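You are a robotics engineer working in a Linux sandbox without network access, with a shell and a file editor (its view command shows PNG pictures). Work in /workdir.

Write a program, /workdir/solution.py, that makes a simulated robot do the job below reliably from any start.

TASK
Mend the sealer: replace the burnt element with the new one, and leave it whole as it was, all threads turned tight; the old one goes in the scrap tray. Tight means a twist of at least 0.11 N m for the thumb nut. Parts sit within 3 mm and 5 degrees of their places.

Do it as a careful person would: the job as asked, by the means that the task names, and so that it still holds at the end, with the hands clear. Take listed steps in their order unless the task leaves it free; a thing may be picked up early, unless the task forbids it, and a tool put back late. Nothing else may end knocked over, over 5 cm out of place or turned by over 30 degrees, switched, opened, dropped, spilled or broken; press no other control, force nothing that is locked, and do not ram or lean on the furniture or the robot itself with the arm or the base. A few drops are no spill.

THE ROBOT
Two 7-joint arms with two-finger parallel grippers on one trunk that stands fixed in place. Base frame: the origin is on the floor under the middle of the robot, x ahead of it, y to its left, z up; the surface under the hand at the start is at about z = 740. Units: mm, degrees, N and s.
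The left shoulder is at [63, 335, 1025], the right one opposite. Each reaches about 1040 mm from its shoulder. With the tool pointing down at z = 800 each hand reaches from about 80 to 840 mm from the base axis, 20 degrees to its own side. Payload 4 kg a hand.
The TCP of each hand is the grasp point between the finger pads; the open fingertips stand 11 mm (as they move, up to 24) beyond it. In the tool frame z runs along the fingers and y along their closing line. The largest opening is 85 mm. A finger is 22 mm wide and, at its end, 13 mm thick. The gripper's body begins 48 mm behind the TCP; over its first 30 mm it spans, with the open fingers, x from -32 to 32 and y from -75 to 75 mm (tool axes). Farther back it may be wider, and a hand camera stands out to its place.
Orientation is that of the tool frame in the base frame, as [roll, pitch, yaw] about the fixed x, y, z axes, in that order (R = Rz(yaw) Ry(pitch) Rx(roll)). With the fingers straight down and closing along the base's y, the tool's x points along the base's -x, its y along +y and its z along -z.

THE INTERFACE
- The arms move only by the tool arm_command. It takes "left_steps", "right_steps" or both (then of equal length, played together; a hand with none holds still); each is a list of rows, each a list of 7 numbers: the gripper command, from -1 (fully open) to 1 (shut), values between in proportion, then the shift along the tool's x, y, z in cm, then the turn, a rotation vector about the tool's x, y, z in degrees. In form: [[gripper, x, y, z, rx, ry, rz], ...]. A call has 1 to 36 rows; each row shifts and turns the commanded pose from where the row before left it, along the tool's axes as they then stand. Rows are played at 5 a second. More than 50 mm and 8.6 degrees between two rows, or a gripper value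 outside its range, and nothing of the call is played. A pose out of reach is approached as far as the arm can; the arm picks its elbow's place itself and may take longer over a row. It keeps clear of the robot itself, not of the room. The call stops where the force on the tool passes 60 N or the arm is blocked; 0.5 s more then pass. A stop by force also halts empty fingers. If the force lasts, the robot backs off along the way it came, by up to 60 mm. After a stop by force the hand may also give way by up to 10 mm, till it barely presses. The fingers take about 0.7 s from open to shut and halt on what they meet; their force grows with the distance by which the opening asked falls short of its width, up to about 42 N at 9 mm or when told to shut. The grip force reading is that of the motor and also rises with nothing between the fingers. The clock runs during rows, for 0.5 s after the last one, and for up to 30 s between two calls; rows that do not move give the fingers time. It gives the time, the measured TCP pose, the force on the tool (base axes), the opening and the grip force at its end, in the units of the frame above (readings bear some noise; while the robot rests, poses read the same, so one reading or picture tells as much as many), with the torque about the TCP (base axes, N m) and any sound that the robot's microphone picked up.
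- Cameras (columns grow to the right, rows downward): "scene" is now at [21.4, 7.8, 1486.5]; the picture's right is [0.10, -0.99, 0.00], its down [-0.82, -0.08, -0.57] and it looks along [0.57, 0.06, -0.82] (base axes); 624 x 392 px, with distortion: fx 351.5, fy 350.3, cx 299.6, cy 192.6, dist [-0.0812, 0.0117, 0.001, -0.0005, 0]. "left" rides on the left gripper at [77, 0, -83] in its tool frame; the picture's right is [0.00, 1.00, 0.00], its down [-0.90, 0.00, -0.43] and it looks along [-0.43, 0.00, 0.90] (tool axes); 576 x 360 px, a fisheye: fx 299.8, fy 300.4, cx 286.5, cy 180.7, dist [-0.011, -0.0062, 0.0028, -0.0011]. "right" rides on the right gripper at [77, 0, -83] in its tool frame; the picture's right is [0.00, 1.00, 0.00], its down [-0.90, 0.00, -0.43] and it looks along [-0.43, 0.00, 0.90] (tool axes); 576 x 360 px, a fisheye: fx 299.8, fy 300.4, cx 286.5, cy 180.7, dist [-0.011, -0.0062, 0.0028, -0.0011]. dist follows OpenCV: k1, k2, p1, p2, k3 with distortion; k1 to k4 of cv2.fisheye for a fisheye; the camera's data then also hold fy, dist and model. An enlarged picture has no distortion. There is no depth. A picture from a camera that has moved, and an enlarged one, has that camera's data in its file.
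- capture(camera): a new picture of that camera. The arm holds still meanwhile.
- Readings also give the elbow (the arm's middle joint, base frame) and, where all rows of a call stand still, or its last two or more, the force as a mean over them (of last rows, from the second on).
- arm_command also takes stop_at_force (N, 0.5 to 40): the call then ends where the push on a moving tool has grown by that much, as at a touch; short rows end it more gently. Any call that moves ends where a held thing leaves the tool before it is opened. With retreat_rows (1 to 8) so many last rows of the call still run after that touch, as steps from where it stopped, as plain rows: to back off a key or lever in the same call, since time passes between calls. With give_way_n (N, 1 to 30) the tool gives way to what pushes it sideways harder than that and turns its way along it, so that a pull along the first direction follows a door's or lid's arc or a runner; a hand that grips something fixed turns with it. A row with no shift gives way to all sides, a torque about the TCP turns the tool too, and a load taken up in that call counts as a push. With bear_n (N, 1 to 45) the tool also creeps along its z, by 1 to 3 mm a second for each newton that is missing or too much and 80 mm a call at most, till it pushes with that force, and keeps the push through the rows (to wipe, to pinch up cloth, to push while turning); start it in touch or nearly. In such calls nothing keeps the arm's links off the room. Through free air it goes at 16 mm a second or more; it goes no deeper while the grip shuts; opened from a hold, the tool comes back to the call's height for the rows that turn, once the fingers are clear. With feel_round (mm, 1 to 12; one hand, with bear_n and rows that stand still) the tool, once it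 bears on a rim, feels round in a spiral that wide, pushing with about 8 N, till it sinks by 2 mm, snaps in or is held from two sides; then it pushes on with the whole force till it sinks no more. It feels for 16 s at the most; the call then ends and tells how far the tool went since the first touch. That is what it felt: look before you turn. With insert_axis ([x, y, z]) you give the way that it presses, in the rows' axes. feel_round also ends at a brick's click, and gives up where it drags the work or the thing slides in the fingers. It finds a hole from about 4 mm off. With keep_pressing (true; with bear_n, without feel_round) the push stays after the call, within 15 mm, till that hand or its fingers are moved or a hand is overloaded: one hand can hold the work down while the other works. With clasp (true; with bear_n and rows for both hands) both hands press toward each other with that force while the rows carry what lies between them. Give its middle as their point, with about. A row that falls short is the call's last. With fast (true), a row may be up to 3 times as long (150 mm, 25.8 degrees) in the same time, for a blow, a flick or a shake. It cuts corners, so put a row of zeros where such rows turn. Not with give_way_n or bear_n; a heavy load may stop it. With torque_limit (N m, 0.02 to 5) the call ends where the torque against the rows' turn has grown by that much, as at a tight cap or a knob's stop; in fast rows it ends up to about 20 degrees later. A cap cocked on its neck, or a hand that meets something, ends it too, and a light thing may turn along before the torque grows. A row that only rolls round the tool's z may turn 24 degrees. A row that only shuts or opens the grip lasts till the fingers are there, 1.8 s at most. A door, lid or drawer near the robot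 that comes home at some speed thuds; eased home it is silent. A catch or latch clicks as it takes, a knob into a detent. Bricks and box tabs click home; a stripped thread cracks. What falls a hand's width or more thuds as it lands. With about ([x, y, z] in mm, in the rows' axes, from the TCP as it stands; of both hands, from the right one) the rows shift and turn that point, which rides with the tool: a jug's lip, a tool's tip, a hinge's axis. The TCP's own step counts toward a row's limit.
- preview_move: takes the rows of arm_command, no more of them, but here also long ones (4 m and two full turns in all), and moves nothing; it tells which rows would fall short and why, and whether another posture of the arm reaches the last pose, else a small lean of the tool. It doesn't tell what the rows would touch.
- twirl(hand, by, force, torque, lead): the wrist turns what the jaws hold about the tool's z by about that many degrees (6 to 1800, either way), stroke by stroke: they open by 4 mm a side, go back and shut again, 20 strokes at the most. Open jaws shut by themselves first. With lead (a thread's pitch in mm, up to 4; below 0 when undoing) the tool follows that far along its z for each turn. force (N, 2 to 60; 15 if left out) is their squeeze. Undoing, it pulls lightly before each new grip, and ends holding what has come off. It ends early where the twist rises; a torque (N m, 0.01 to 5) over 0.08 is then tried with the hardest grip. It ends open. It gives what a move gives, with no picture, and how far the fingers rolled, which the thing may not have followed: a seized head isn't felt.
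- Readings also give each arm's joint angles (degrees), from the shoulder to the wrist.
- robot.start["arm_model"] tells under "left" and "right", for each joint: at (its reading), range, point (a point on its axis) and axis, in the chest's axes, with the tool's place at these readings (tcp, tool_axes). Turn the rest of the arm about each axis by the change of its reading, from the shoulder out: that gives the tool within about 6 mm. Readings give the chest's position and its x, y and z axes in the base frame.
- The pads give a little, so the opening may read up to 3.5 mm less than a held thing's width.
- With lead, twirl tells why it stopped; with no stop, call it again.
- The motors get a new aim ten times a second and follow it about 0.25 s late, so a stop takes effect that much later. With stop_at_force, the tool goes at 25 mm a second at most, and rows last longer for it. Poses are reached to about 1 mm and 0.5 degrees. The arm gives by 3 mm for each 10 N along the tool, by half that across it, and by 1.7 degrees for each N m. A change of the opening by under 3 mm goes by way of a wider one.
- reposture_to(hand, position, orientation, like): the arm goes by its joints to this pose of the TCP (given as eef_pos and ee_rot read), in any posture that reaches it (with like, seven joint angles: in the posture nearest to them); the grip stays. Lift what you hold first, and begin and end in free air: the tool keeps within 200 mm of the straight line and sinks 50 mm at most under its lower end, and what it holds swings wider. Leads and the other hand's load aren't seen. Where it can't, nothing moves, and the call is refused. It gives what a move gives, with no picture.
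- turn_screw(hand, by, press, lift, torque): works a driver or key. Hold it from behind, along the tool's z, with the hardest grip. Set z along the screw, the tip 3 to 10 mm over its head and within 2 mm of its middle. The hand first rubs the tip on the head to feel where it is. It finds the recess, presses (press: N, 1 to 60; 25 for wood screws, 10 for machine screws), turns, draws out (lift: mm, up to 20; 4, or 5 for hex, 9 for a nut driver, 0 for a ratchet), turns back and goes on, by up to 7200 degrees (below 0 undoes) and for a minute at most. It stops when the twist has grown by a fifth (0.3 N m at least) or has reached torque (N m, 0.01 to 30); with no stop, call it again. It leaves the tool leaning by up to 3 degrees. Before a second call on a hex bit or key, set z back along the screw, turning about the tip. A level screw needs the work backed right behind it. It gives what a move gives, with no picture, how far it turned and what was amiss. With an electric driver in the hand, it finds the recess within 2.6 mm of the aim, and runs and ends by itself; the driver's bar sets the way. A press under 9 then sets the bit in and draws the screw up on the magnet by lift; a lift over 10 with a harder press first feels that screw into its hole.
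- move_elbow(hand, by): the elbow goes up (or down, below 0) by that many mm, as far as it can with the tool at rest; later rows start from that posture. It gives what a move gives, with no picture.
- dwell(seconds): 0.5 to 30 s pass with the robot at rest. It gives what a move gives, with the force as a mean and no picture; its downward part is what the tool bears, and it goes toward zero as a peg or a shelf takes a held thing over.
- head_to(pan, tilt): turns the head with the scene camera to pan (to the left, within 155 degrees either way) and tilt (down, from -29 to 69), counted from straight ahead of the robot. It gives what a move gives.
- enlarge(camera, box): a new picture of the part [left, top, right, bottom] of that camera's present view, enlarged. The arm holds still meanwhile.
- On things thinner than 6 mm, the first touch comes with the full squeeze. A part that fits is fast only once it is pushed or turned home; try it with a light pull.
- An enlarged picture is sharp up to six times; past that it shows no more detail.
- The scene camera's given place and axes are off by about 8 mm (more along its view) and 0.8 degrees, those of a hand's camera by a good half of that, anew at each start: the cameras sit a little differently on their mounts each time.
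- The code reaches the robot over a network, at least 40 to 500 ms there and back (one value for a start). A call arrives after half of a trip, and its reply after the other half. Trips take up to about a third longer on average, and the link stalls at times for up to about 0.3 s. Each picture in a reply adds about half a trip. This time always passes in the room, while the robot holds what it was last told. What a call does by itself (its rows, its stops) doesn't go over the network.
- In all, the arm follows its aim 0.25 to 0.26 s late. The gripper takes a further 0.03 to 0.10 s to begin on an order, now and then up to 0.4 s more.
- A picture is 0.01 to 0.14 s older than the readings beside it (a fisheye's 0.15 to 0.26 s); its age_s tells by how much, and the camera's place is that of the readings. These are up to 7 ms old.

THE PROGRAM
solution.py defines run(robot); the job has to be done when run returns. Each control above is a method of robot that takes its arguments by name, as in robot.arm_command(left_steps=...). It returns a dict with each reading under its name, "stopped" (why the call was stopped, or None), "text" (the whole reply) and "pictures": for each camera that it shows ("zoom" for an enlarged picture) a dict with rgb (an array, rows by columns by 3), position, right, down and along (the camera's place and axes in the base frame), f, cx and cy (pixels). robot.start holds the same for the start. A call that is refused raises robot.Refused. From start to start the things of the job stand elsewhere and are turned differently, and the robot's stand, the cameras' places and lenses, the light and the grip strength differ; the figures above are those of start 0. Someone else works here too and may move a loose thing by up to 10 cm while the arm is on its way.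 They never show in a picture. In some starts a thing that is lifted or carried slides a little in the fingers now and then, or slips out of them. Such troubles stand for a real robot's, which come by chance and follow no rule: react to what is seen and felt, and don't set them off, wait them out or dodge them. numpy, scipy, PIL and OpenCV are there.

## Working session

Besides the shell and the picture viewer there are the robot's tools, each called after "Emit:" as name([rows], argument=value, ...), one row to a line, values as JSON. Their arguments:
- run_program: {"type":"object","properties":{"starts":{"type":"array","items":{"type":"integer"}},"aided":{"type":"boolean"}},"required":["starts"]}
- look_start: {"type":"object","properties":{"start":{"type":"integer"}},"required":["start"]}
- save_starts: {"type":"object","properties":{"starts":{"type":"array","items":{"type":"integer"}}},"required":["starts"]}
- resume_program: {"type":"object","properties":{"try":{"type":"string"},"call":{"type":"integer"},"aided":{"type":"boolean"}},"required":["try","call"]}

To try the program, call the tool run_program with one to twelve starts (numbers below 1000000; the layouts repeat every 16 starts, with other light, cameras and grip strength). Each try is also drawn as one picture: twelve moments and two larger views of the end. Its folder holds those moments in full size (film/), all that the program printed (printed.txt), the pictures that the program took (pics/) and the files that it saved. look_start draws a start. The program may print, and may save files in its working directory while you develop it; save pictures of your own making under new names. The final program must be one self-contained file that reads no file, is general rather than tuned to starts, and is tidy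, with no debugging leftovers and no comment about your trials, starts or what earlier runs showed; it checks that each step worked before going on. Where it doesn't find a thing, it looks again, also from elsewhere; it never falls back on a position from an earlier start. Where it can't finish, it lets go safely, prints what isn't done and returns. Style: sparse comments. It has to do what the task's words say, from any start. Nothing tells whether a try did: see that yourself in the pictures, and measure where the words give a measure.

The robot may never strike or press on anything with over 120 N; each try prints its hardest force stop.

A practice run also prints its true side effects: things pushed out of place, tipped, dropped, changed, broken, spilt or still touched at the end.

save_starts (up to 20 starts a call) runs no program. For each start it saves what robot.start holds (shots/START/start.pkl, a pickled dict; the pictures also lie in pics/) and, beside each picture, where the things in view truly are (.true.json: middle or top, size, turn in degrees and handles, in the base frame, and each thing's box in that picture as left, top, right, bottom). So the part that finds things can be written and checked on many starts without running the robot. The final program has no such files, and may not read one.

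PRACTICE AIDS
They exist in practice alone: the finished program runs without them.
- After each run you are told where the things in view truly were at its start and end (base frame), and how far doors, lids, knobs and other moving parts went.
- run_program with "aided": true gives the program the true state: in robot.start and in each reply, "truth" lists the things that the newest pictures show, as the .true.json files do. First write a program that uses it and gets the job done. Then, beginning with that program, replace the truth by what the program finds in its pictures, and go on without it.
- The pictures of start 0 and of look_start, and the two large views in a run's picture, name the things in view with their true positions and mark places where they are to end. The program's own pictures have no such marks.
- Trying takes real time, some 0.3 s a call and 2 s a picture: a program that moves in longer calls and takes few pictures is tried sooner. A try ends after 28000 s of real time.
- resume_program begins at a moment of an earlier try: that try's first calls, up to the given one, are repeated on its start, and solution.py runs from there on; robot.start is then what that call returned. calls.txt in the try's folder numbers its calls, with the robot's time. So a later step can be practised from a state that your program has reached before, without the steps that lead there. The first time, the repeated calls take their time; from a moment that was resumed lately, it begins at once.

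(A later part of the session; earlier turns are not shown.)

```bash
cd /workdir && cat src/30_vision.py src/40_hand.py
```

```text
# ---------------------------------------------------------------- vision

# Colours as runs of (log red/green, log blue/green, log brightness), counted from the table's.
SHADES = dict(
    table=[(0, 0, -1.0), (0, 0, 0.25)],
    teal=[(-0.3, 0.22, -1.0), (-0.28, 0.22, -0.3), (-0.04, 0.17, 0.15)],
    red=[(0.55, 0.06, 0.1), (1.15, 0, -0.2), (0.85, 0, -1.1)],
    orange=[(0.35, -0.22, 0.25), (0.42, -0.36, -0.2), (0.38, -0.28, -1.0)],
    wood=[(0.28, -0.07, 0.3), (0.4, -0.13, -0.35)],
    gold=[(0.12, -0.12, 0.35), (0.38, -0.9, 0), (0.42, -0.7, -0.8), (0.12, -0.35, -1.2), (0.12, -0.45, -0.4)],
    black=[(0.14, 0.12, -0.5), (0.1, 0.1, -2.2)],
    brown=[(0.27, 0.03, -0.45), (0.27, 0.03, -1.4)],
    pale=[(0.13, 0.11, -0.35), (0.13, 0.11, 0.6), (0.18, 0.01, 0.3), (0.18, 0.01, -0.2)])
SHADE_STEP = np.array([0.025, 0.025, 0.1])
SHADE_LOW = np.array([-0.6, -1.2, -2.4])
SHADE_COUNT = np.array([80, 68, 34])


@functools.lru_cache(None)
def colour_table():
    runs = [(k, np.linspace(a, b, 12)) for k, run in enumerate(SHADES.values()) for a, b in zip(run, run[1:])]
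    tree = cKDTree(np.vstack([points for _, points in runs]) / SHADE_STEP)
    cells = np.stack(np.indices(SHADE_COUNT), -1) + SHADE_LOW / SHADE_STEP
    return np.repeat([k for k, _ in runs], 12)[tree.query(cells)[1]]


class View:
    """A hand camera's picture. The mount corrects the camera's stated place on the hand."""

    def __init__(self, picture, tool, gap, mount, tint=None):
        self.tool, self.gap, self.mount = tool, gap, mount
        axes = np.stack([picture['right'], picture['down'], picture['along']], 1)
        self.stated = pose(axes=tool[:3, :3].T @ axes)
        self.focal = np.array([picture['f'], picture.get('fy', picture['f'])])
        self.centre = np.array([picture['cx'], picture['cy']])
        self.fisheye = [*picture['dist'][::-1], 1] if picture.get('model') == 'fisheye' else None
        rgb = cv2.GaussianBlur(picture['rgb'].astype(np.float32), (0, 0), 0.6 if self.fisheye else 0.9)
        self.size = np.array(rgb.shape[1::-1])
        self.lab = cv2.cvtColor(rgb / 255, cv2.COLOR_RGB2Lab) * np.float32([1, 1.5, 1.5])
        log = np.log(rgb + 8)
        shade = np.dstack([log[..., 0] - log[..., 1], log[..., 2] - log[..., 1], log.max(2)])
        if tint is None:
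            green = (shade[..., 0] < -0.04) & (shade[..., 0] > -0.25) & (np.abs(shade[..., 1] + 0.14) < 0.1)
            tint = np.median(shade[green], axis=0) if green.any() else np.array([-0.1, -0.14, 5.3])
        self.tint = tint
        cell = np.clip(np.round((shade - tint - SHADE_LOW) / SHADE_STEP), 0, SHADE_COUNT - 1).astype(int)
        self.classes = colour_table()[cell[..., 0], cell[..., 1], cell[..., 2]]
        self.hidden = self.silhouette(moved(tool, finger_solids(gap)))
        self.maps = {}

    def eye(self, mount=None):
        return self.tool @ CAMERA @ (self.mount if mount is None else mount) @ self.stated

    def pixels(self, points, mount=None):
        q = apply(inv(self.eye(mount)), points)
        if self.fisheye:
            r = norm(q[..., :2], axis=-1) + 1e-9
            angle = np.arctan2(r, q[..., 2])
            scale = angle * np.polyval(self.fisheye, np.minimum(angle, 1.3) ** 2) / r
        else:
            scale = 1 / np.maximum(q[..., 2], 1)
        return self.centre + self.focal * q[..., :2] * scale[..., None]

    def rays(self, pixels):
        q = (pixels - self.centre) / self.focal
        if self.fisheye:
            r = angle = norm(q, axis=-1) + 1e-9
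            for _ in range(4):
                angle = np.minimum(r / np.polyval(self.fisheye, angle ** 2), 1.4)
            q = q * (np.tan(angle) / r)[:, None]
        rays = np.c_[q, np.ones(len(q))] @ self.eye()[:3, :3].T
        return rays / norm(rays, axis=1)[:, None]

    def silhouette(self, solids):
        image = np.zeros(self.size[::-1], np.uint8)
        for one in solids:
            outline = self.pixels(skin([one], 5 if one[2] else 15)).round().clip(-5000, 5000)
            cv2.fillConvexPoly(image, cv2.convexHull(outline.astype(np.int32)), 1)
        return image

    def mask(self, colours):
        return np.array([name in colours for name in SHADES])[self.classes] & (self.hidden == 0)

    def sample(self, image, points):
        """The image's values at the points, and 0 outside it."""
        u, v = np.moveaxis(np.round(self.pixels(points)).astype(int), -1, 0)
        inside = (u >= 0) & (v >= 0) & (u < self.size[0]) & (v < self.size[1])
        return image[v * inside, u * inside] * inside

    def match(self, colours, points):
        """+1 where the points show these colours, -1 where they show others, 0 where they can't be seen."""
        if colours not in self.maps:
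            signed = (2 * self.mask(colours).astype(np.float32) - 1) * (1 - self.hidden)
            self.maps[colours] = cv2.GaussianBlur(signed, (0, 0), self.focal[0] / 400)
        return self.sample(self.maps[colours], points)

    def contrast(self):
        blur = self.focal[0] / 1200 + 0.5
        lab = cv2.GaussianBlur(self.lab, (0, 0), blur)
        slope = np.sqrt(sum((g ** 2).sum(2) for g in np.gradient(lab, axis=(0, 1))))
        return np.tanh(slope * blur / 2.5) * (1 - self.hidden)

    def visible(self, edges, solids):
        sight = self.eye()[:3, 3] - edges[:, :3]
        sight /= norm(sight, axis=1)[:, None]
        first, second = (sight * edges[:, 6:9]).sum(1) > 0, (sight * edges[:, 9:12]).sum(1) > 0
        facing = np.where(edges[:, 12] == OUTLINE, first != second, first | second)
        k = np.flatnonzero(facing & (self.sample(1 - self.hidden, edges[:, :3]) > 0))
        ways = edges[k, None, :3] + sight[k, None] * np.geomspace(1, 110, 22)[:, None]
        return k[distance(solids, ways).min(1, initial=0) > -0.3]

    def find_edges(self, edges, reach):
        """For each sample: the nearest clear edge across it, its normal, pixels per mm, and its strength."""
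        uv = self.pixels(edges[:, :3])
        along = self.pixels(edges[:, :3] + 0.1 * edges[:, 3:6]) - uv
        along /= norm(along, axis=1)[:, None] + 1e-9
        normal = along[:, ::-1] * [1, -1]
        scale = self.focal[0] / norm(edges[:, :3] - self.eye()[:3, 3], axis=1)[:, None]
        width = np.maximum(reach * scale, 1.2)
        pitch = np.maximum(width / 12, 0.5)
        offsets, half = pitch * np.arange(-24, 25), np.maximum(np.maximum(pitch, 0.1 * scale), 0.8)
        step = 0
        for aside in (-1, 0, 1):
            base = uv + aside * along * np.maximum(0.25 * scale, 1)
            for sign in (-1, 1):
                at = base[:, None] + normal[:, None] * (offsets + sign * half)[..., None]
                step = step + sign / 3 * cv2.remap(self.lab, at.astype(np.float32), None, cv2.INTER_LINEAR,
                                                   borderMode=cv2.BORDER_REPLICATE)
        step = norm(step, axis=2)
        before, here, after = step[:, :-2], step[:, 1:-1], step[:, 2:]
        merit = ((here >= before) & (here > after)) * np.sqrt(here) * np.exp(-0.5 * (offsets[:, 1:-1] / width) ** 2)
        best = np.arange(len(edges)), merit.argmax(1)
        a, b, c = before[best], here[best], after[best]
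        offset = offsets[:, 1:-1][best] + pitch[:, 0] * np.clip(0.5 * (a - c) / (a - 2 * b + c - 1e-6), -0.5, 0.5)
        return uv + normal * offset[:, None], normal, np.minimum(scale[:, 0], 4), np.minimum(b / 4, 1) ** 2


def colour_score(views, kind, T, nudges=np.zeros((1, 6))):
    turns = Rot.from_rotvec(nudges[:, 3:], degrees=True).as_matrix()
    total = 0
    for points, colours, sign in kind.probes:
        points = apply(T, points @ turns.transpose(0, 2, 1) + nudges[:, None, :3])
        total = total + sign * sum(view.match(colours, points).mean(1) for view in views)
    return total / len(views) / len(kind.probes)


def match_colours(views, kind, T, spread):
    """Coarse pose by a shrinking random search round T. Returns it with its score (1 at best)."""
    random, spread = np.random.default_rng(0), np.array(spread, float)
    mean, sigma = np.zeros(6), spread
    for _ in range(14):
        nudges = mean + sigma * random.standard_normal((400, 6))
        score = colour_score(views, kind, T, nudges) - 0.005 * ((nudges / (spread + 1e-9)) ** 2).sum(1)
        best = nudges[np.argsort(-score)[:25]]
        mean, sigma = best.mean(0), 0.8 * best.std(0) + 0.25 * sigma
    return T @ nudge(mean), colour_score(views, kind, T @ nudge(mean))[0]


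def slide(views, kind, T, others, span):
    """T shifted, by up to the span along each axis, to where its edges lie on the most contrast."""
    shifts = grid(*((-s, s) for s in span), step=0.9)
    edges, score = moved_edges(T, kind.edges[kind.edges[:, 12] != BLANK]), -1e-3 * norm(shifts, axis=1)
    for view in views:
        points = edges[view.visible(edges, moved(T, kind.solids) + list(others)), :3]
        score += view.sample(view.contrast, points[::len(points) // 90 + 1] + shifts[:, None]).sum(1)
    return shift(*shifts[score.argmax()]) @ T


def match_edges(views, kind, T, freedom, axes=None, others=(), reaches=(2, 1.2, 0.7, 0.4), mount_freedom=(0,) * 6):
    """Fine pose by least squares on edges. Returns it with the share of its edges that were found.

    The freedoms are the spreads allowed along and about the axes (the thing's own if none are given).
    """
    frame = T if axes is None else placed(axes, T[:3, 3])
    local, mount = inv(frame) @ T, views[0].mount
    sigma, x = np.array([*freedom, *mount_freedom], float), np.zeros(12)
    free = np.flatnonzero(sigma)

    def misses(x):
        T, M = frame @ nudge(x[:6]) @ local, mount @ nudge(x[6:])
        return np.concatenate([((view.pixels(apply(T, kind.edges[k, :3]), M) - uv) * normal).sum(1) / scale
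                               for view, k, uv, normal, scale, _ in found])

    for reach in reaches:
        edges, solids = moved_edges(T, kind.edges), moved(T, kind.solids) + list(others)
        seen = [(view, view.visible(edges, solids)) for view in views]
        found = [(view, k, *view.find_edges(edges[k], reach)) for view, k in seen if len(k)]
        if sum(len(k) for _, k in seen) < 15:
            return T, 0.0
        strength = np.concatenate([f[5] for f in found])
        blank = np.concatenate([kind.edges[f[1], 12] == BLANK for f in found])
        miss = misses(x)
        slope = np.stack([(misses(x + 0.01 * np.eye(12)[k]) - miss) / 0.01 for k in free], 1)
        change = np.zeros(len(free))
        for limit in np.array([1, 0.5, 0.5, 0.5]) * reach:
            weight = 4 * strength * ~blank / (1 + ((miss + slope @ change) / limit) ** 2) ** 2
            change = -np.linalg.solve(slope.T @ (slope * weight[:, None]) + np.diag(sigma[free] ** -2),
                                      slope.T @ (weight * miss) + x[free] / sigma[free] ** 2)
        x[free] += change
        T = frame @ nudge(x[:6]) @ local
        for view in views:
            view.mount = mount @ nudge(x[6:])
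    hit = strength * np.exp(-0.5 * (misses(x) / np.where(blank, 0.8, 0.35)) ** 2)
    return T, float(hit[~blank].mean() - 2 * hit[blank].sum() / len(hit))


def levelled(T, kind):
    """The nearest attitude in which the thing rests on a flat surface."""
    if kind.small and abs(T[2, 2]) < 0.7:
        return swung(T, T[:3, 2], T[:3, 2] * [1, 1, 0])
    axis = T[:3, 0] if not kind.small and abs(T[2, 0]) > abs(T[2, 2]) else T[:3, 2]
    return swung(T, axis, UP * np.sign(axis[2]))


def recognise(views, kind, guess, others):
    """The thing's pose near the guess, from two close views, in whichever attitude fits best; or None."""
    if kind.small:
        T = match_colours(views, kind, shift(*guess[:3, 3]), (9, 9, 4, 0, 0, 0))[0]
        turns, freedom = [turn(z=a) @ turn(y=90) for a in range(0, 360, 24)], (2, 2, 2, 8, 8, 0)
    else:
        T = shift(*guess[:3, 3]) @ turn(z=heading(guess[:3, 1]) - 90) @ turn(x=90 - between(guess[:3, 1], UP))
        if kind is COVER and guess[2, 2] < 0:
            T = T @ turn(z=180)
        T = match_colours(views, kind, T, (6, 12, 9, 5, 8 * (kind is COVER), 3))[0]
        turns, freedom = [turn(y=90), turn(y=-90), turn(y=180), turn(z=180) @ turn(y=90)], (2, 3, 3, 2, 6, 1)
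    starts = [slide(views, kind, T @ R, others, (4.5, 4.5, 4.5)) for R in [turn(), turn(x=180)] + turns]

    def merit(fit):
        T, quality = fit
        sunk = distance(others[:1], apply(T, kind.outline)).min() < -3
        return quality + 0.5 * shape_score(views, kind, T) - sunk + 0.04 * (between(T[:3, 2], guess[:3, 2]) < 40)

    T, quality = max((match_edges(views, kind, T, freedom, others=others) for T in [guess, T] + starts), key=merit)
    flat, flat_quality = match_edges(views, kind, levelled(T, kind), (2, 2, 2, 0, 0, 3), np.eye(4), others, (1, 0.6, 0.4))
    if flat_quality > quality - (0.14 if between(flat[:3, 2], T[:3, 2]) < 7 else 0.04):
        T, quality = flat, flat_quality
    return T if quality > 0.4 and shape_score(views, kind, T) > (0.35 if kind.small else 0.5) else None


def shape_score(views, kind, T):
    """How well the thing's colours fill its silhouette and end there (1 at best)."""
    scores = []
    for view in views:
        inside = view.silhouette(moved(T, kind.solids))
        band = 4 * view.focal[0] / norm(T[:3, 3] - view.eye()[:3, 3])
        away = cv2.distanceTransform(1 - inside, cv2.DIST_L2, 3)
        share = lambda colours, region: view.mask(colours)[region].sum() / (1 + (view.hidden[region] == 0).sum())
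        scores.append(share(kind.colours + kind.sheen, inside > 0) - share(kind.colours, (away > band / 6) & (away < band)))
    return np.mean(scores)


def sightings(view, kind, ground, height):
    """Rough poses of all that looks like this kind in a wide view, resting on the ground solids, with scores."""
    count, labels = cv2.connectedComponents(view.mask(kind.colours).astype(np.uint8))
    eye, found = view.eye()[:3, 3], []
    size = np.ptp(kind.probes[0][0], axis=0)[1] + 6
    for label in np.flatnonzero(np.bincount(labels.ravel(), minlength=count)[1:] >= 12) + 1:
        pixels = np.argwhere(labels == label)[:, ::-1]
        rays = view.rays(pixels[::len(pixels) // 400 + 1])
        way = eye + rays.mean(0) * np.arange(60, 1000, 2.0)[:, None]
        hits = way[distance(ground, way) < height]
        if not len(hits) or rays[:, 2].max() > -0.2:
            continue
        blob = (eye + rays * ((hits[0, 2] - eye[2]) / rays[:, 2:]))[:, :2]
        axis = np.linalg.eigh(np.cov(blob.T))[1][:, 1]
        if not 0.3 * size < np.ptp(blob @ axis) < (3 if kind.small else 1.6) * size:
            continue
        seed = shift(*blob.mean(0), hits[0, 2]) @ turn(z=heading(axis) - 90)
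        if kind is SEALER:
            seed = raised(seed, -height)
        spread = (4, 4, 0, 0, 0, 0) if kind.small else (5, 25, 4, 2 * (kind not in (SEALER, TRAY)), 0, 3)
        ways = (0, 180) if kind in (SEALER, COVER) else (0,)
        found.append(max((match_colours([view], kind, seed @ turn(z=a), spread) for a in ways), key=lambda f: f[1]))
    return sorted(found, key=lambda f: -f[1])


# ---------------------------------------------------------------- one arm

class Retry(Exception):
    """A step went wrong; it can be tried again."""


class GiveUp(Exception):
    """A step can't be done."""


class Hand:
    def __init__(self, robot, side):
        self.robot, self.side = robot, side
        self.outward = 1 if side == 'left' else -1
        self.shoulder = np.array([63.0, 335.0 * self.outward])
        self.read(robot.start)
        self.aim, self.opening = self.at, 85
        self.load, self.grip = None, None
        self.mount, self.tint, self.sealer = np.eye(4), None, None
        self.lens = View(robot.start['pictures'][side], self.at, self.gap, self.mount)

    def read(self, reply):
        get = lambda name: reply[f'{self.side}_{name}']
        self.at = pose(get('eef_pos'), Rot.from_euler('xyz', get('ee_rot'), degrees=True).as_matrix())
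        self.force = np.array(reply.get(f'{self.side}_mean force', get('force')), float)
        self.twist, self.gap, self.text = get('wrist_torque')[2], get('finger_gap'), reply['text']
        return reply

    def stretch(self, *poses):
        return max(norm(T[:2, 3] - self.shoulder) for T in poses)

    def split(self, T):
        """Place, yaw and tilt. The wrist can't turn the camera past the shoulder, so yaw counts on from there."""
        x, y, z, w = Rot.from_matrix((T @ DOWN)[:3, :3]).as_quat()
        bearing = heading(T[:2, 3] - self.shoulder)
        yaw = bearing + (2 * heading((w, z)) - bearing) % 360
        tilt = Rot.from_matrix((turn(z=-yaw) @ T @ DOWN)[:3, :3]).as_rotvec(degrees=True)
        return np.array([*T[:3, 3], yaw, *tilt[:2]])

    def wrist_allows(self, T):
        return 16 < self.split(T)[3] - heading(T[:2, 3] - self.shoulder) < 344

    def steps(self, start, goal, step, swing=7.5):
        a, b = self.split(start), self.split(goal)
        count = max(1, int(np.ceil(max(norm(b[:3] - a[:3]) / step, norm(b[3:] - a[3:]) / swing))))
        return [shift(*c[:3]) @ turn(z=c[3]) @ turn(*c[4:]) @ DOWN for c in np.linspace(a, b, count + 1)[1:]]

    def row(self, start, end):
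        change = inv(start) @ end
        spin = Rot.from_matrix(change[:3, :3]).as_rotvec(degrees=True)
        return [round(float(v), 5) for v in (1 - 2 * self.opening / 85, *change[:3, 3] / 10, *spin)]

    def reaches(self, way):
        poses = [self.aim]
        for goal in way:
            poses += self.steps(poses[-1], goal, 150, 45)
        rows = [self.row(a, b) for a, b in zip(poses, poses[1:])]
        try:
            return 'fall short' not in self.robot.preview_move(**{f'{self.side}_steps': rows})['text']
        except self.robot.Refused:
            return False

    def move(self, *legs, step=40, **how):
        """Plays the legs: a pose to go to, a finger opening, or None for a pause. True if a set limit stopped it."""
        rows = []
        for leg in legs:
            poses = [self.aim]
            if np.ndim(leg) == 2:
                change = inv(self.aim) @ leg
                roll = self.split(self.aim)[3] - self.split(leg)[3]
                if norm(change[:3, 3]) < 4 and change[2, 2] > 0.9997 and abs(roll) > 8:
                    count = int(np.ceil(abs(roll) / 23))
                    poses += [self.aim @ turn(z=roll * (k + 1) / count) for k in range(count)]
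                poses += self.steps(poses[-1], leg, step)
            else:
                self.opening = self.opening if leg is None else min(float(leg), 85)
                poses.append(self.aim)
            rows += [self.row(a, b) for a, b in zip(poses, poses[1:])]
            self.aim = poses[-1]
        return any(self.play(rows[k:k + 36], how) for k in range(0, len(rows), 36))

    def play(self, rows, how):
        stopped = self.read(self.robot.arm_command(**{f'{self.side}_steps': rows}, **how))['stopped']
        short = 'out of reach' in self.text
        if stopped or short or 'bear_n' in how:
            give = self.at[:3, :3].T @ self.force * [0.15, 0.15, 0.3]
            self.aim = self.at @ shift(*-give * (norm(self.force) > 2.5))
            self.opening = 85 * (1 - rows[-1][0]) / 2
        if self.load and self.gap < 1.5:
            part, self.load = self.load, None
            part.pose, part.sure, part.lost = self.at @ self.grip, False, True
            raise Retry(f'the {part.name} slipped out')
        if short or (stopped and not how):
            raise Retry('the arm was stopped' if stopped else 'a pose was out of reach')
        return bool(stopped)

    def settle(self, goal, step=15, tolerance=0.5):
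        """Goes to the goal and corrects the aim until the measured pose agrees."""
        for _ in range(7):
            self.move(goal, None, step=step)
            error = inv(goal) @ self.at
            spin = Rot.from_matrix(error[:3, :3]).as_rotvec(degrees=True)
            if norm(error[:3, 3] * [1, 1, 0.6]) < tolerance and norm(spin) < 0.7 * tolerance:
                break
            self.aim = goal @ nudge(0.5 * np.r_[error[:3, 3], spin])
        self.aim = goal if norm(error[:3, 3]) < tolerance else self.aim

    def look(self, points=None):
        """A picture of the whole view, or enlarged round the points."""
        if points is None:
            picture = self.robot.capture(camera=self.side)['pictures'][self.side]
        else:
            self.lens.tool, self.lens.mount = self.at, self.mount
            pixels = self.lens.pixels(points)
            low = np.clip(pixels.min(0) - 8, 0, self.lens.size - 60)
            high = np.clip(pixels.max(0) + 8, low + 60, self.lens.size)
            picture = self.robot.enlarge(camera=self.side, box=[int(v) for v in (*low, *high)])['pictures']['zoom']
        view = View(picture, self.at, self.gap, self.mount, self.tint)
        self.tint = view.tint
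        return view
```

```bash
cd /workdir && cat src/50_job.py
```

```text
# ---------------------------------------------------------------- the job

class Part:
    def __init__(self, name, kind, seat=None):
        self.name, self.kind, self.seat = name, kind, seat
        self.pose = None
        self.sure = False  # the pose was measured from close by
        self.lost = False  # the pose is only where it was last held
        self.fast = False  # turned tight or clicked home


def vantage(target, yaw, where, lean=0):
    """The tool pose from which the target lies at `where` in the tool's frame."""
    return shift(*target) @ down(yaw, lean) @ shift(*-np.array(where, float))


def around(T, kind, margin):
    box = grid(*zip(kind.outline.min(0) - margin, kind.outline.max(0) + margin), step=60)
    return apply(T, box)


def upright(T, limit=12):
    return between(T[:3, 2], UP) < limit


class Workbench:
    """Knows where things are, and moves the hands among them."""

    ROOM_CORNER, ROOM_CELL = np.array([-400.0, -480.0]), 3.0

    def __init__(self, robot):
        self.hands = [Hand(robot, 'right'), Hand(robot, 'left')]
        self.hand = self.hands[0]
        self.clips = [Part('cover clip', CLIP, seat) for seat in CLIP_SEATS]
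        self.nuts = [Part('thumb nut', NUT, seat) for seat in NUT_SEATS]
        self.cover = Part('cover', COVER, COVER_SEAT)
        self.old, self.new = Part('burnt element', OLD, ELEMENT_SEAT), Part('new element', NEW, ELEMENT_SEAT)
        self.tray = Part('scrap tray', TRAY)
        self.parts = [*self.clips, *self.nuts, self.cover, self.old, self.new, self.tray]
        self.room, self.attempt = None, 0

    @property
    def sealer(self):
        return self.hand.sealer

    def seat(self, part):
        return self.sealer @ part.seat

    def obstacles(self, but=None, strict=False):
        solids = moved(self.sealer, [TABLE] + HOUSING + BEHIND * strict)
        for part in self.parts:
            if part.pose is not None and not part.lost and part is not but and part is not self.hand.load:
                solids += moved(part.pose, part.kind.solids)
        return solids

    def room_at(self, points):
        """How much bare table there is round each point."""
        cells = np.round((apply(inv(self.sealer), points)[:, :2] - self.ROOM_CORNER) / self.ROOM_CELL).astype(int)
        return self.room[tuple(np.clip(cells, 0, np.array(self.room.shape) - 1).T)]

    def clear(self, T, opening, part=None, strict=True):
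        """Whether the hand fits there; if strict, it also keeps off whatever isn't bare table."""
        points = apply(T, hand_points(opening))
        if not self.hand.wrist_allows(T) or distance(self.obstacles(part, strict), points).min() < 0.3:
            return False
        low = points[points[:, 2] < self.sealer[2, 3] + 30]
        if not strict or self.room is None or not len(low):
            return True
        if part is not None and part is not self.hand.load:
            level = np.c_[low[:, :2], np.full(len(low), part.pose[2, 3])]
            low = low[distance(moved(part.pose, part.kind.solids), level) > 22]
        return bool((self.room_at(low) > 3).all())

    def routes(self, goal, opening, strict):
        """Clear ways to the goal: straight, or across at some height, or by the front of the sealer."""
        hand, start = self.hand, self.hand.aim
        points = hand_points(opening)
        if hand.load:
            points = np.vstack([points, apply(hand.grip, hand.load.kind.outline[::2])])
        solids = self.obstacles(strict=strict)
        padded = solids + moved(raised(self.sealer, 22), [TABLE])

        def free(a, b, solids, margin):
            return all(distance(solids, apply(T, points)).min() > margin for T in [a] + hand.steps(a, b, 18, 12))

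        if free(start, goal, padded, 8):
            yield [start, goal]
        front = apply(self.sealer, (-170, 0, 0))
        for detour in (False, True):
            for height in min(start[2, 3], goal[2, 3]) + np.array([0, 12, 25, 40, 60, 85, 115, 150, 200]):
                a, b = raised(start, height - start[2, 3]), raised(goal, height - goal[2, 3])
                way = [a, placed(a, (*front[:2], height)), placed(b, (*front[:2], height)), b] if detour else [a, b]
                if all(free(p, q, padded, 8) for p, q in zip(way, way[1:])) and free(b, goal, solids, 0) \
                        and (height >= start[2, 3] or free(start, a, solids, 0)):
                    yield way + [goal]
                    break

    def travel(self, goal, opening=None, then=(), strict=True):
        """Goes to the goal if it, and the poses meant to follow, can be reached. True if so."""
        hand = self.hand
        opening = hand.opening if opening is None or hand.load else opening
        gap = round(hand.gap) if hand.load else round(opening)
        if hand.stretch(goal, *then) > 760 or not self.clear(goal, gap, strict=False):
            return False
        for way in self.routes(goal, gap, strict):
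            if hand.reaches(way + list(then)):
                way = [b for a, b in zip([hand.aim] + way, way[:1] + way[1:]) if b is way[0] or not np.allclose(a, b)]
                fingers = [opening] if opening != hand.opening else []
                hand.move(way[0], *fingers, *way[1:], None, None, step=22 if hand.load else 40)
                return True
        return False

    def yaws(self, along=None):
        """Yaws to try: square to the sealer, or along the given heading, first; least wrist travel first."""
        hand = self.hand
        base = heading(self.sealer[:3, 0]) if along is None else along
        now = hand.split(hand.aim)[3]
        travel = lambda a: abs(hand.split(placed(down(base + a), hand.aim[:3, 3]))[3] - now)
        first = sorted((0, 90, 180, 270) if along is None else (0, 180), key=travel)
        first = first[self.attempt % len(first):] + first[:self.attempt % len(first)]
        return [base + a for a in first + sorted(set(range(0, 360, 30)) - set(first), key=travel)]

    def overlook(self):
        for height in (320, 280, 240):
            for yaw in (0, 30, -30):
                goal = self.sealer @ placed(down(yaw), (-205, 10 * self.hand.outward, height))
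                if self.travel(goal, 85):
                    return
        raise Retry('no way to a view of the table')

    def retire(self, hand):
        hand.move(placed(down(140 * hand.outward), (190, 500 * hand.outward, 1130)))

    def use(self, *poses):
        """Changes hands if the poses are a stretch for this one and nearer to the other."""
        other = self.hands[self.hand is self.hands[0]]
        stretch = self.hand.stretch(*poses)
        if stretch > 625 and other.stretch(*poses) < stretch - 25 and not self.hand.load:
            self.change_hands()

    def change_hands(self):
        self.overlook()
        self.retire(self.hand)
        self.hand = self.hands[self.hand is self.hands[0]]
        self.overlook()

    # ---- finding things

    def find_sealer(self):
        self.retire(self.hands[1])
        ground = moved(shift(z=TABLE_HEIGHT), [TABLE])
        for place in ((380, -100), (380, 100), (380, -250), (250, -100)):
            self.hand.move(placed(down(heading(place - self.hand.shoulder) - 35), (*place, 1120)), None)
            for T, score in sightings(self.hand.look(), SEALER, ground, 72)[:1]:
                if score > 0.4:
                    for hand in self.hands:
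                        hand.sealer = T
                    self.assume_seated()
                    return
        raise Retry('the sealer was not found')

    def assume_seated(self):
        for part in (*self.clips, *self.nuts, self.cover, self.old):
            part.pose, part.sure = self.seat(part), True

    def calibrate(self):
        """Finds the sealer's exact pose and the camera's true place on the hand from views all round."""
        hand, views, poses = self.hand, [], []
        for yaw, lean in ((0, -12), (90, 0), (180, 22), (270, 0), (0, 12))[::-hand.outward]:
            for more, share, height in ((m, s, h) for h in (125, 105) for s in (1, 0.4) for m in (0, 30, -30)):
                goal = self.sealer @ vantage((-12, 0, 70), yaw + more, (-5, 0, height + 8 * self.attempt), lean * share)
                if self.travel(goal, 85):
                    view = hand.look(apply(self.sealer, grid((-60, 30), (-130, 130), (60, 90), step=90)))
                    T = match_colours([view], SEALER, self.sealer, (10, 10, 8, 0, 0, 2))[0]
                    T, quality = match_edges([view], SEALER, T, (5, 5, 5, 1, 1, 2), reaches=(4, 3, 2, 1, 0.5))
                    if quality > 0.4:
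                        views.append(view)
                        poses.append(T)
                    break
        if len(views) < 4:
            raise Retry('too few good views of the sealer')
        A = np.vstack([np.c_[np.eye(3), -view.tool[:3, :3]] for view in views] + [np.c_[np.zeros((3, 3)), 0.1 * np.eye(3)]])
        fit = np.linalg.lstsq(A, np.r_[np.ravel([T[:3, 3] for T in poses]), 0, 0, 0], rcond=None)[0]
        for view in views:
            view.mount = shift(*fit[3:]) @ hand.mount
        T = shift(*fit[:3]) @ turn(z=heading(sum(T[:3, 0] for T in poses)))
        T, quality = match_edges(views, SEALER, T, (5, 5, 5, 0, 0, 2), reaches=(4, 3, 2, 1.2, 0.7, 0.4, 0.4),
                                 mount_freedom=(4, 4, 4, 0.6, 0.6, 0.6))
        hand.sealer = T
        if quality < 0.5:
            raise Retry('the views of the sealer do not agree')
        hand.mount = views[0].mount
        self.assume_seated()

    def survey(self):
        """Looks over the table: where the tray is, and where there is room."""
        self.overlook()
        view = self.hand.look()
        cells = np.stack(np.indices((180, 320)), -1) * self.ROOM_CELL + self.ROOM_CORNER
        bare = view.sample(view.mask(('table',)).astype(np.uint8), apply(self.sealer, np.dstack([cells, 0 * cells[..., 0]])))
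        bare = cv2.morphologyEx(bare.astype(np.uint8), cv2.MORPH_CLOSE, np.ones((3, 3), np.uint8))
        self.room = cv2.distanceTransform(np.pad(bare, 1), cv2.DIST_L2, 5)[1:-1, 1:-1] * self.ROOM_CELL
        self.spot_tray(view)
        return view

    def spot_tray(self, view):
        for T, score in sightings(view, TRAY, moved(self.sealer, [TABLE]), 12)[:1]:
            if score > 0.5:
                self.tray.pose = placed(T, (*T[:2, 3], self.sealer[2, 3] + 12))
                return True
        return False

    def find_tray(self):
        if not any(self.spot_tray(view) for view in self.lookouts(self.sealer @ shift(x=-150))):
            raise Retry('the scrap tray was not found')

    def lookouts(self, near):
        """Wide views: from the front, from all round the given place, then further along the table."""
        yield self.survey()
        ground = (*near[:2, 3], self.sealer[2, 3])
        places = [(ground, yaw) for yaw in (90, 180, 270, 0)]
        places += [(apply(self.sealer, (x, y, 0)), yaw) for x, y, yaw in
                   ((-110, -260, 90), (40, -60, 90), (40, 60, 270), (-110, 260, 270), (-200, 0, 180))]
        for target, yaw in places:
            self.use(shift(*target))
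            goals = (vantage(target, heading(self.sealer[:3, 0]) + yaw + more, (10, 0, height))
                     for height in (220, 180, 270) for more in (0, 35, -35))
            if any(self.travel(goal, 85) for goal in goals):
                yield self.hand.look()

    def guesses(self, part):
        if part.pose is not None and not part.lost:
            yield part.pose
        near = self.sealer @ shift(x=-150) if part.pose is None else part.pose
        part.lost, tried = True, []
        for view in self.lookouts(near):
            found = sightings(view, part.kind, self.obstacles(part), 8)
            for T, score in sorted(found, key=lambda f: apart(f[0], near) / 1500 - f[1])[:5]:
                if score > 0.4 and apart(T, near) < 450 and not self.is_twin(part, T) \
                        and sum(apart(T, before) < 15 for before in tried) < 2:
                    tried.append(T)
                    yield T

    def is_twin(self, part, T):
        return any(other is not part and other.kind is part.kind and not other.lost and apart(other.pose, T) < 13
                   for other in self.parts)

    def inspect(self, part, guess):
        """Two close views of what is at the guess; the part's pose, if it is the part."""
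        hand, kind, place = self.hand, part.kind, guess[:3, 3]
        ahead, height, opening = (14, 62, 36) if kind.small else (-12, 122, 85)
        others = self.obstacles(part)

        def in_sight(T):
            sight = np.linspace(place + 6 * UP, (T @ CAMERA)[:3, 3], 30)[3:]
            return distance(others, sight).min() > 3

        for strict, more in ((True, 0), (True, 45), (False, 20), (False, 90)):
            for yaw in self.yaws(None if kind.small else heading(guess[:3, 1])):
                pair = [vantage(place, yaw, (ahead, side, height + more)) for side in (-33, 33)]
                pair.sort(key=lambda T: apart(T, hand.aim))
                if all(in_sight(T) and self.clear(T @ shift(z=9), opening, strict=strict) for T in pair) \
                        and self.travel(pair[0], opening, pair[1:], strict):
                    points = around(shift(*place), kind, 13) if kind.small else around(guess, kind, 12)
                    views = [hand.look(points)]
                    hand.move(pair[1], None, None, step=25)
                    views.append(hand.look(points))
                    return recognise(views, kind, guess, others)
        return None

    def locate(self, part):
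        if part.sure:
            return
        for guess in self.guesses(part):
            self.use(guess)
            T = self.inspect(part, guess)
            if T is not None and not self.is_twin(part, T):
                part.pose, part.sure, part.lost = T, True, False
                return
        raise Retry(f'the {part.name} was not found')

    def offset(self, part, T):
        """How far the part is aside of the pose T and above it."""
        return apart(part.pose, T), part.pose[2, 3] - T[2, 3]

    def seated(self, part):
        aside, above = self.offset(part, self.seat(part))
        if part.kind.small:
            return aside < 2.5 and abs(above) < 2 and upright(part.pose, 5)
        skew = between(part.pose[:3, 1], self.sealer[:3, 1])
        skew = min(skew, 180 - skew) if part.kind is NEW else skew
        return aside < 2.5 and abs(above) < 2 and skew < 1.5 and upright(part.pose, 5)

    def on_post(self, part):
        """Whether a nut or clip is on its stud or pin, however loosely."""
        aside, above = self.offset(part, self.seat(part))
        return part.kind.small and aside < 2.5 and -3 < above < 11 and upright(part.pose)
```

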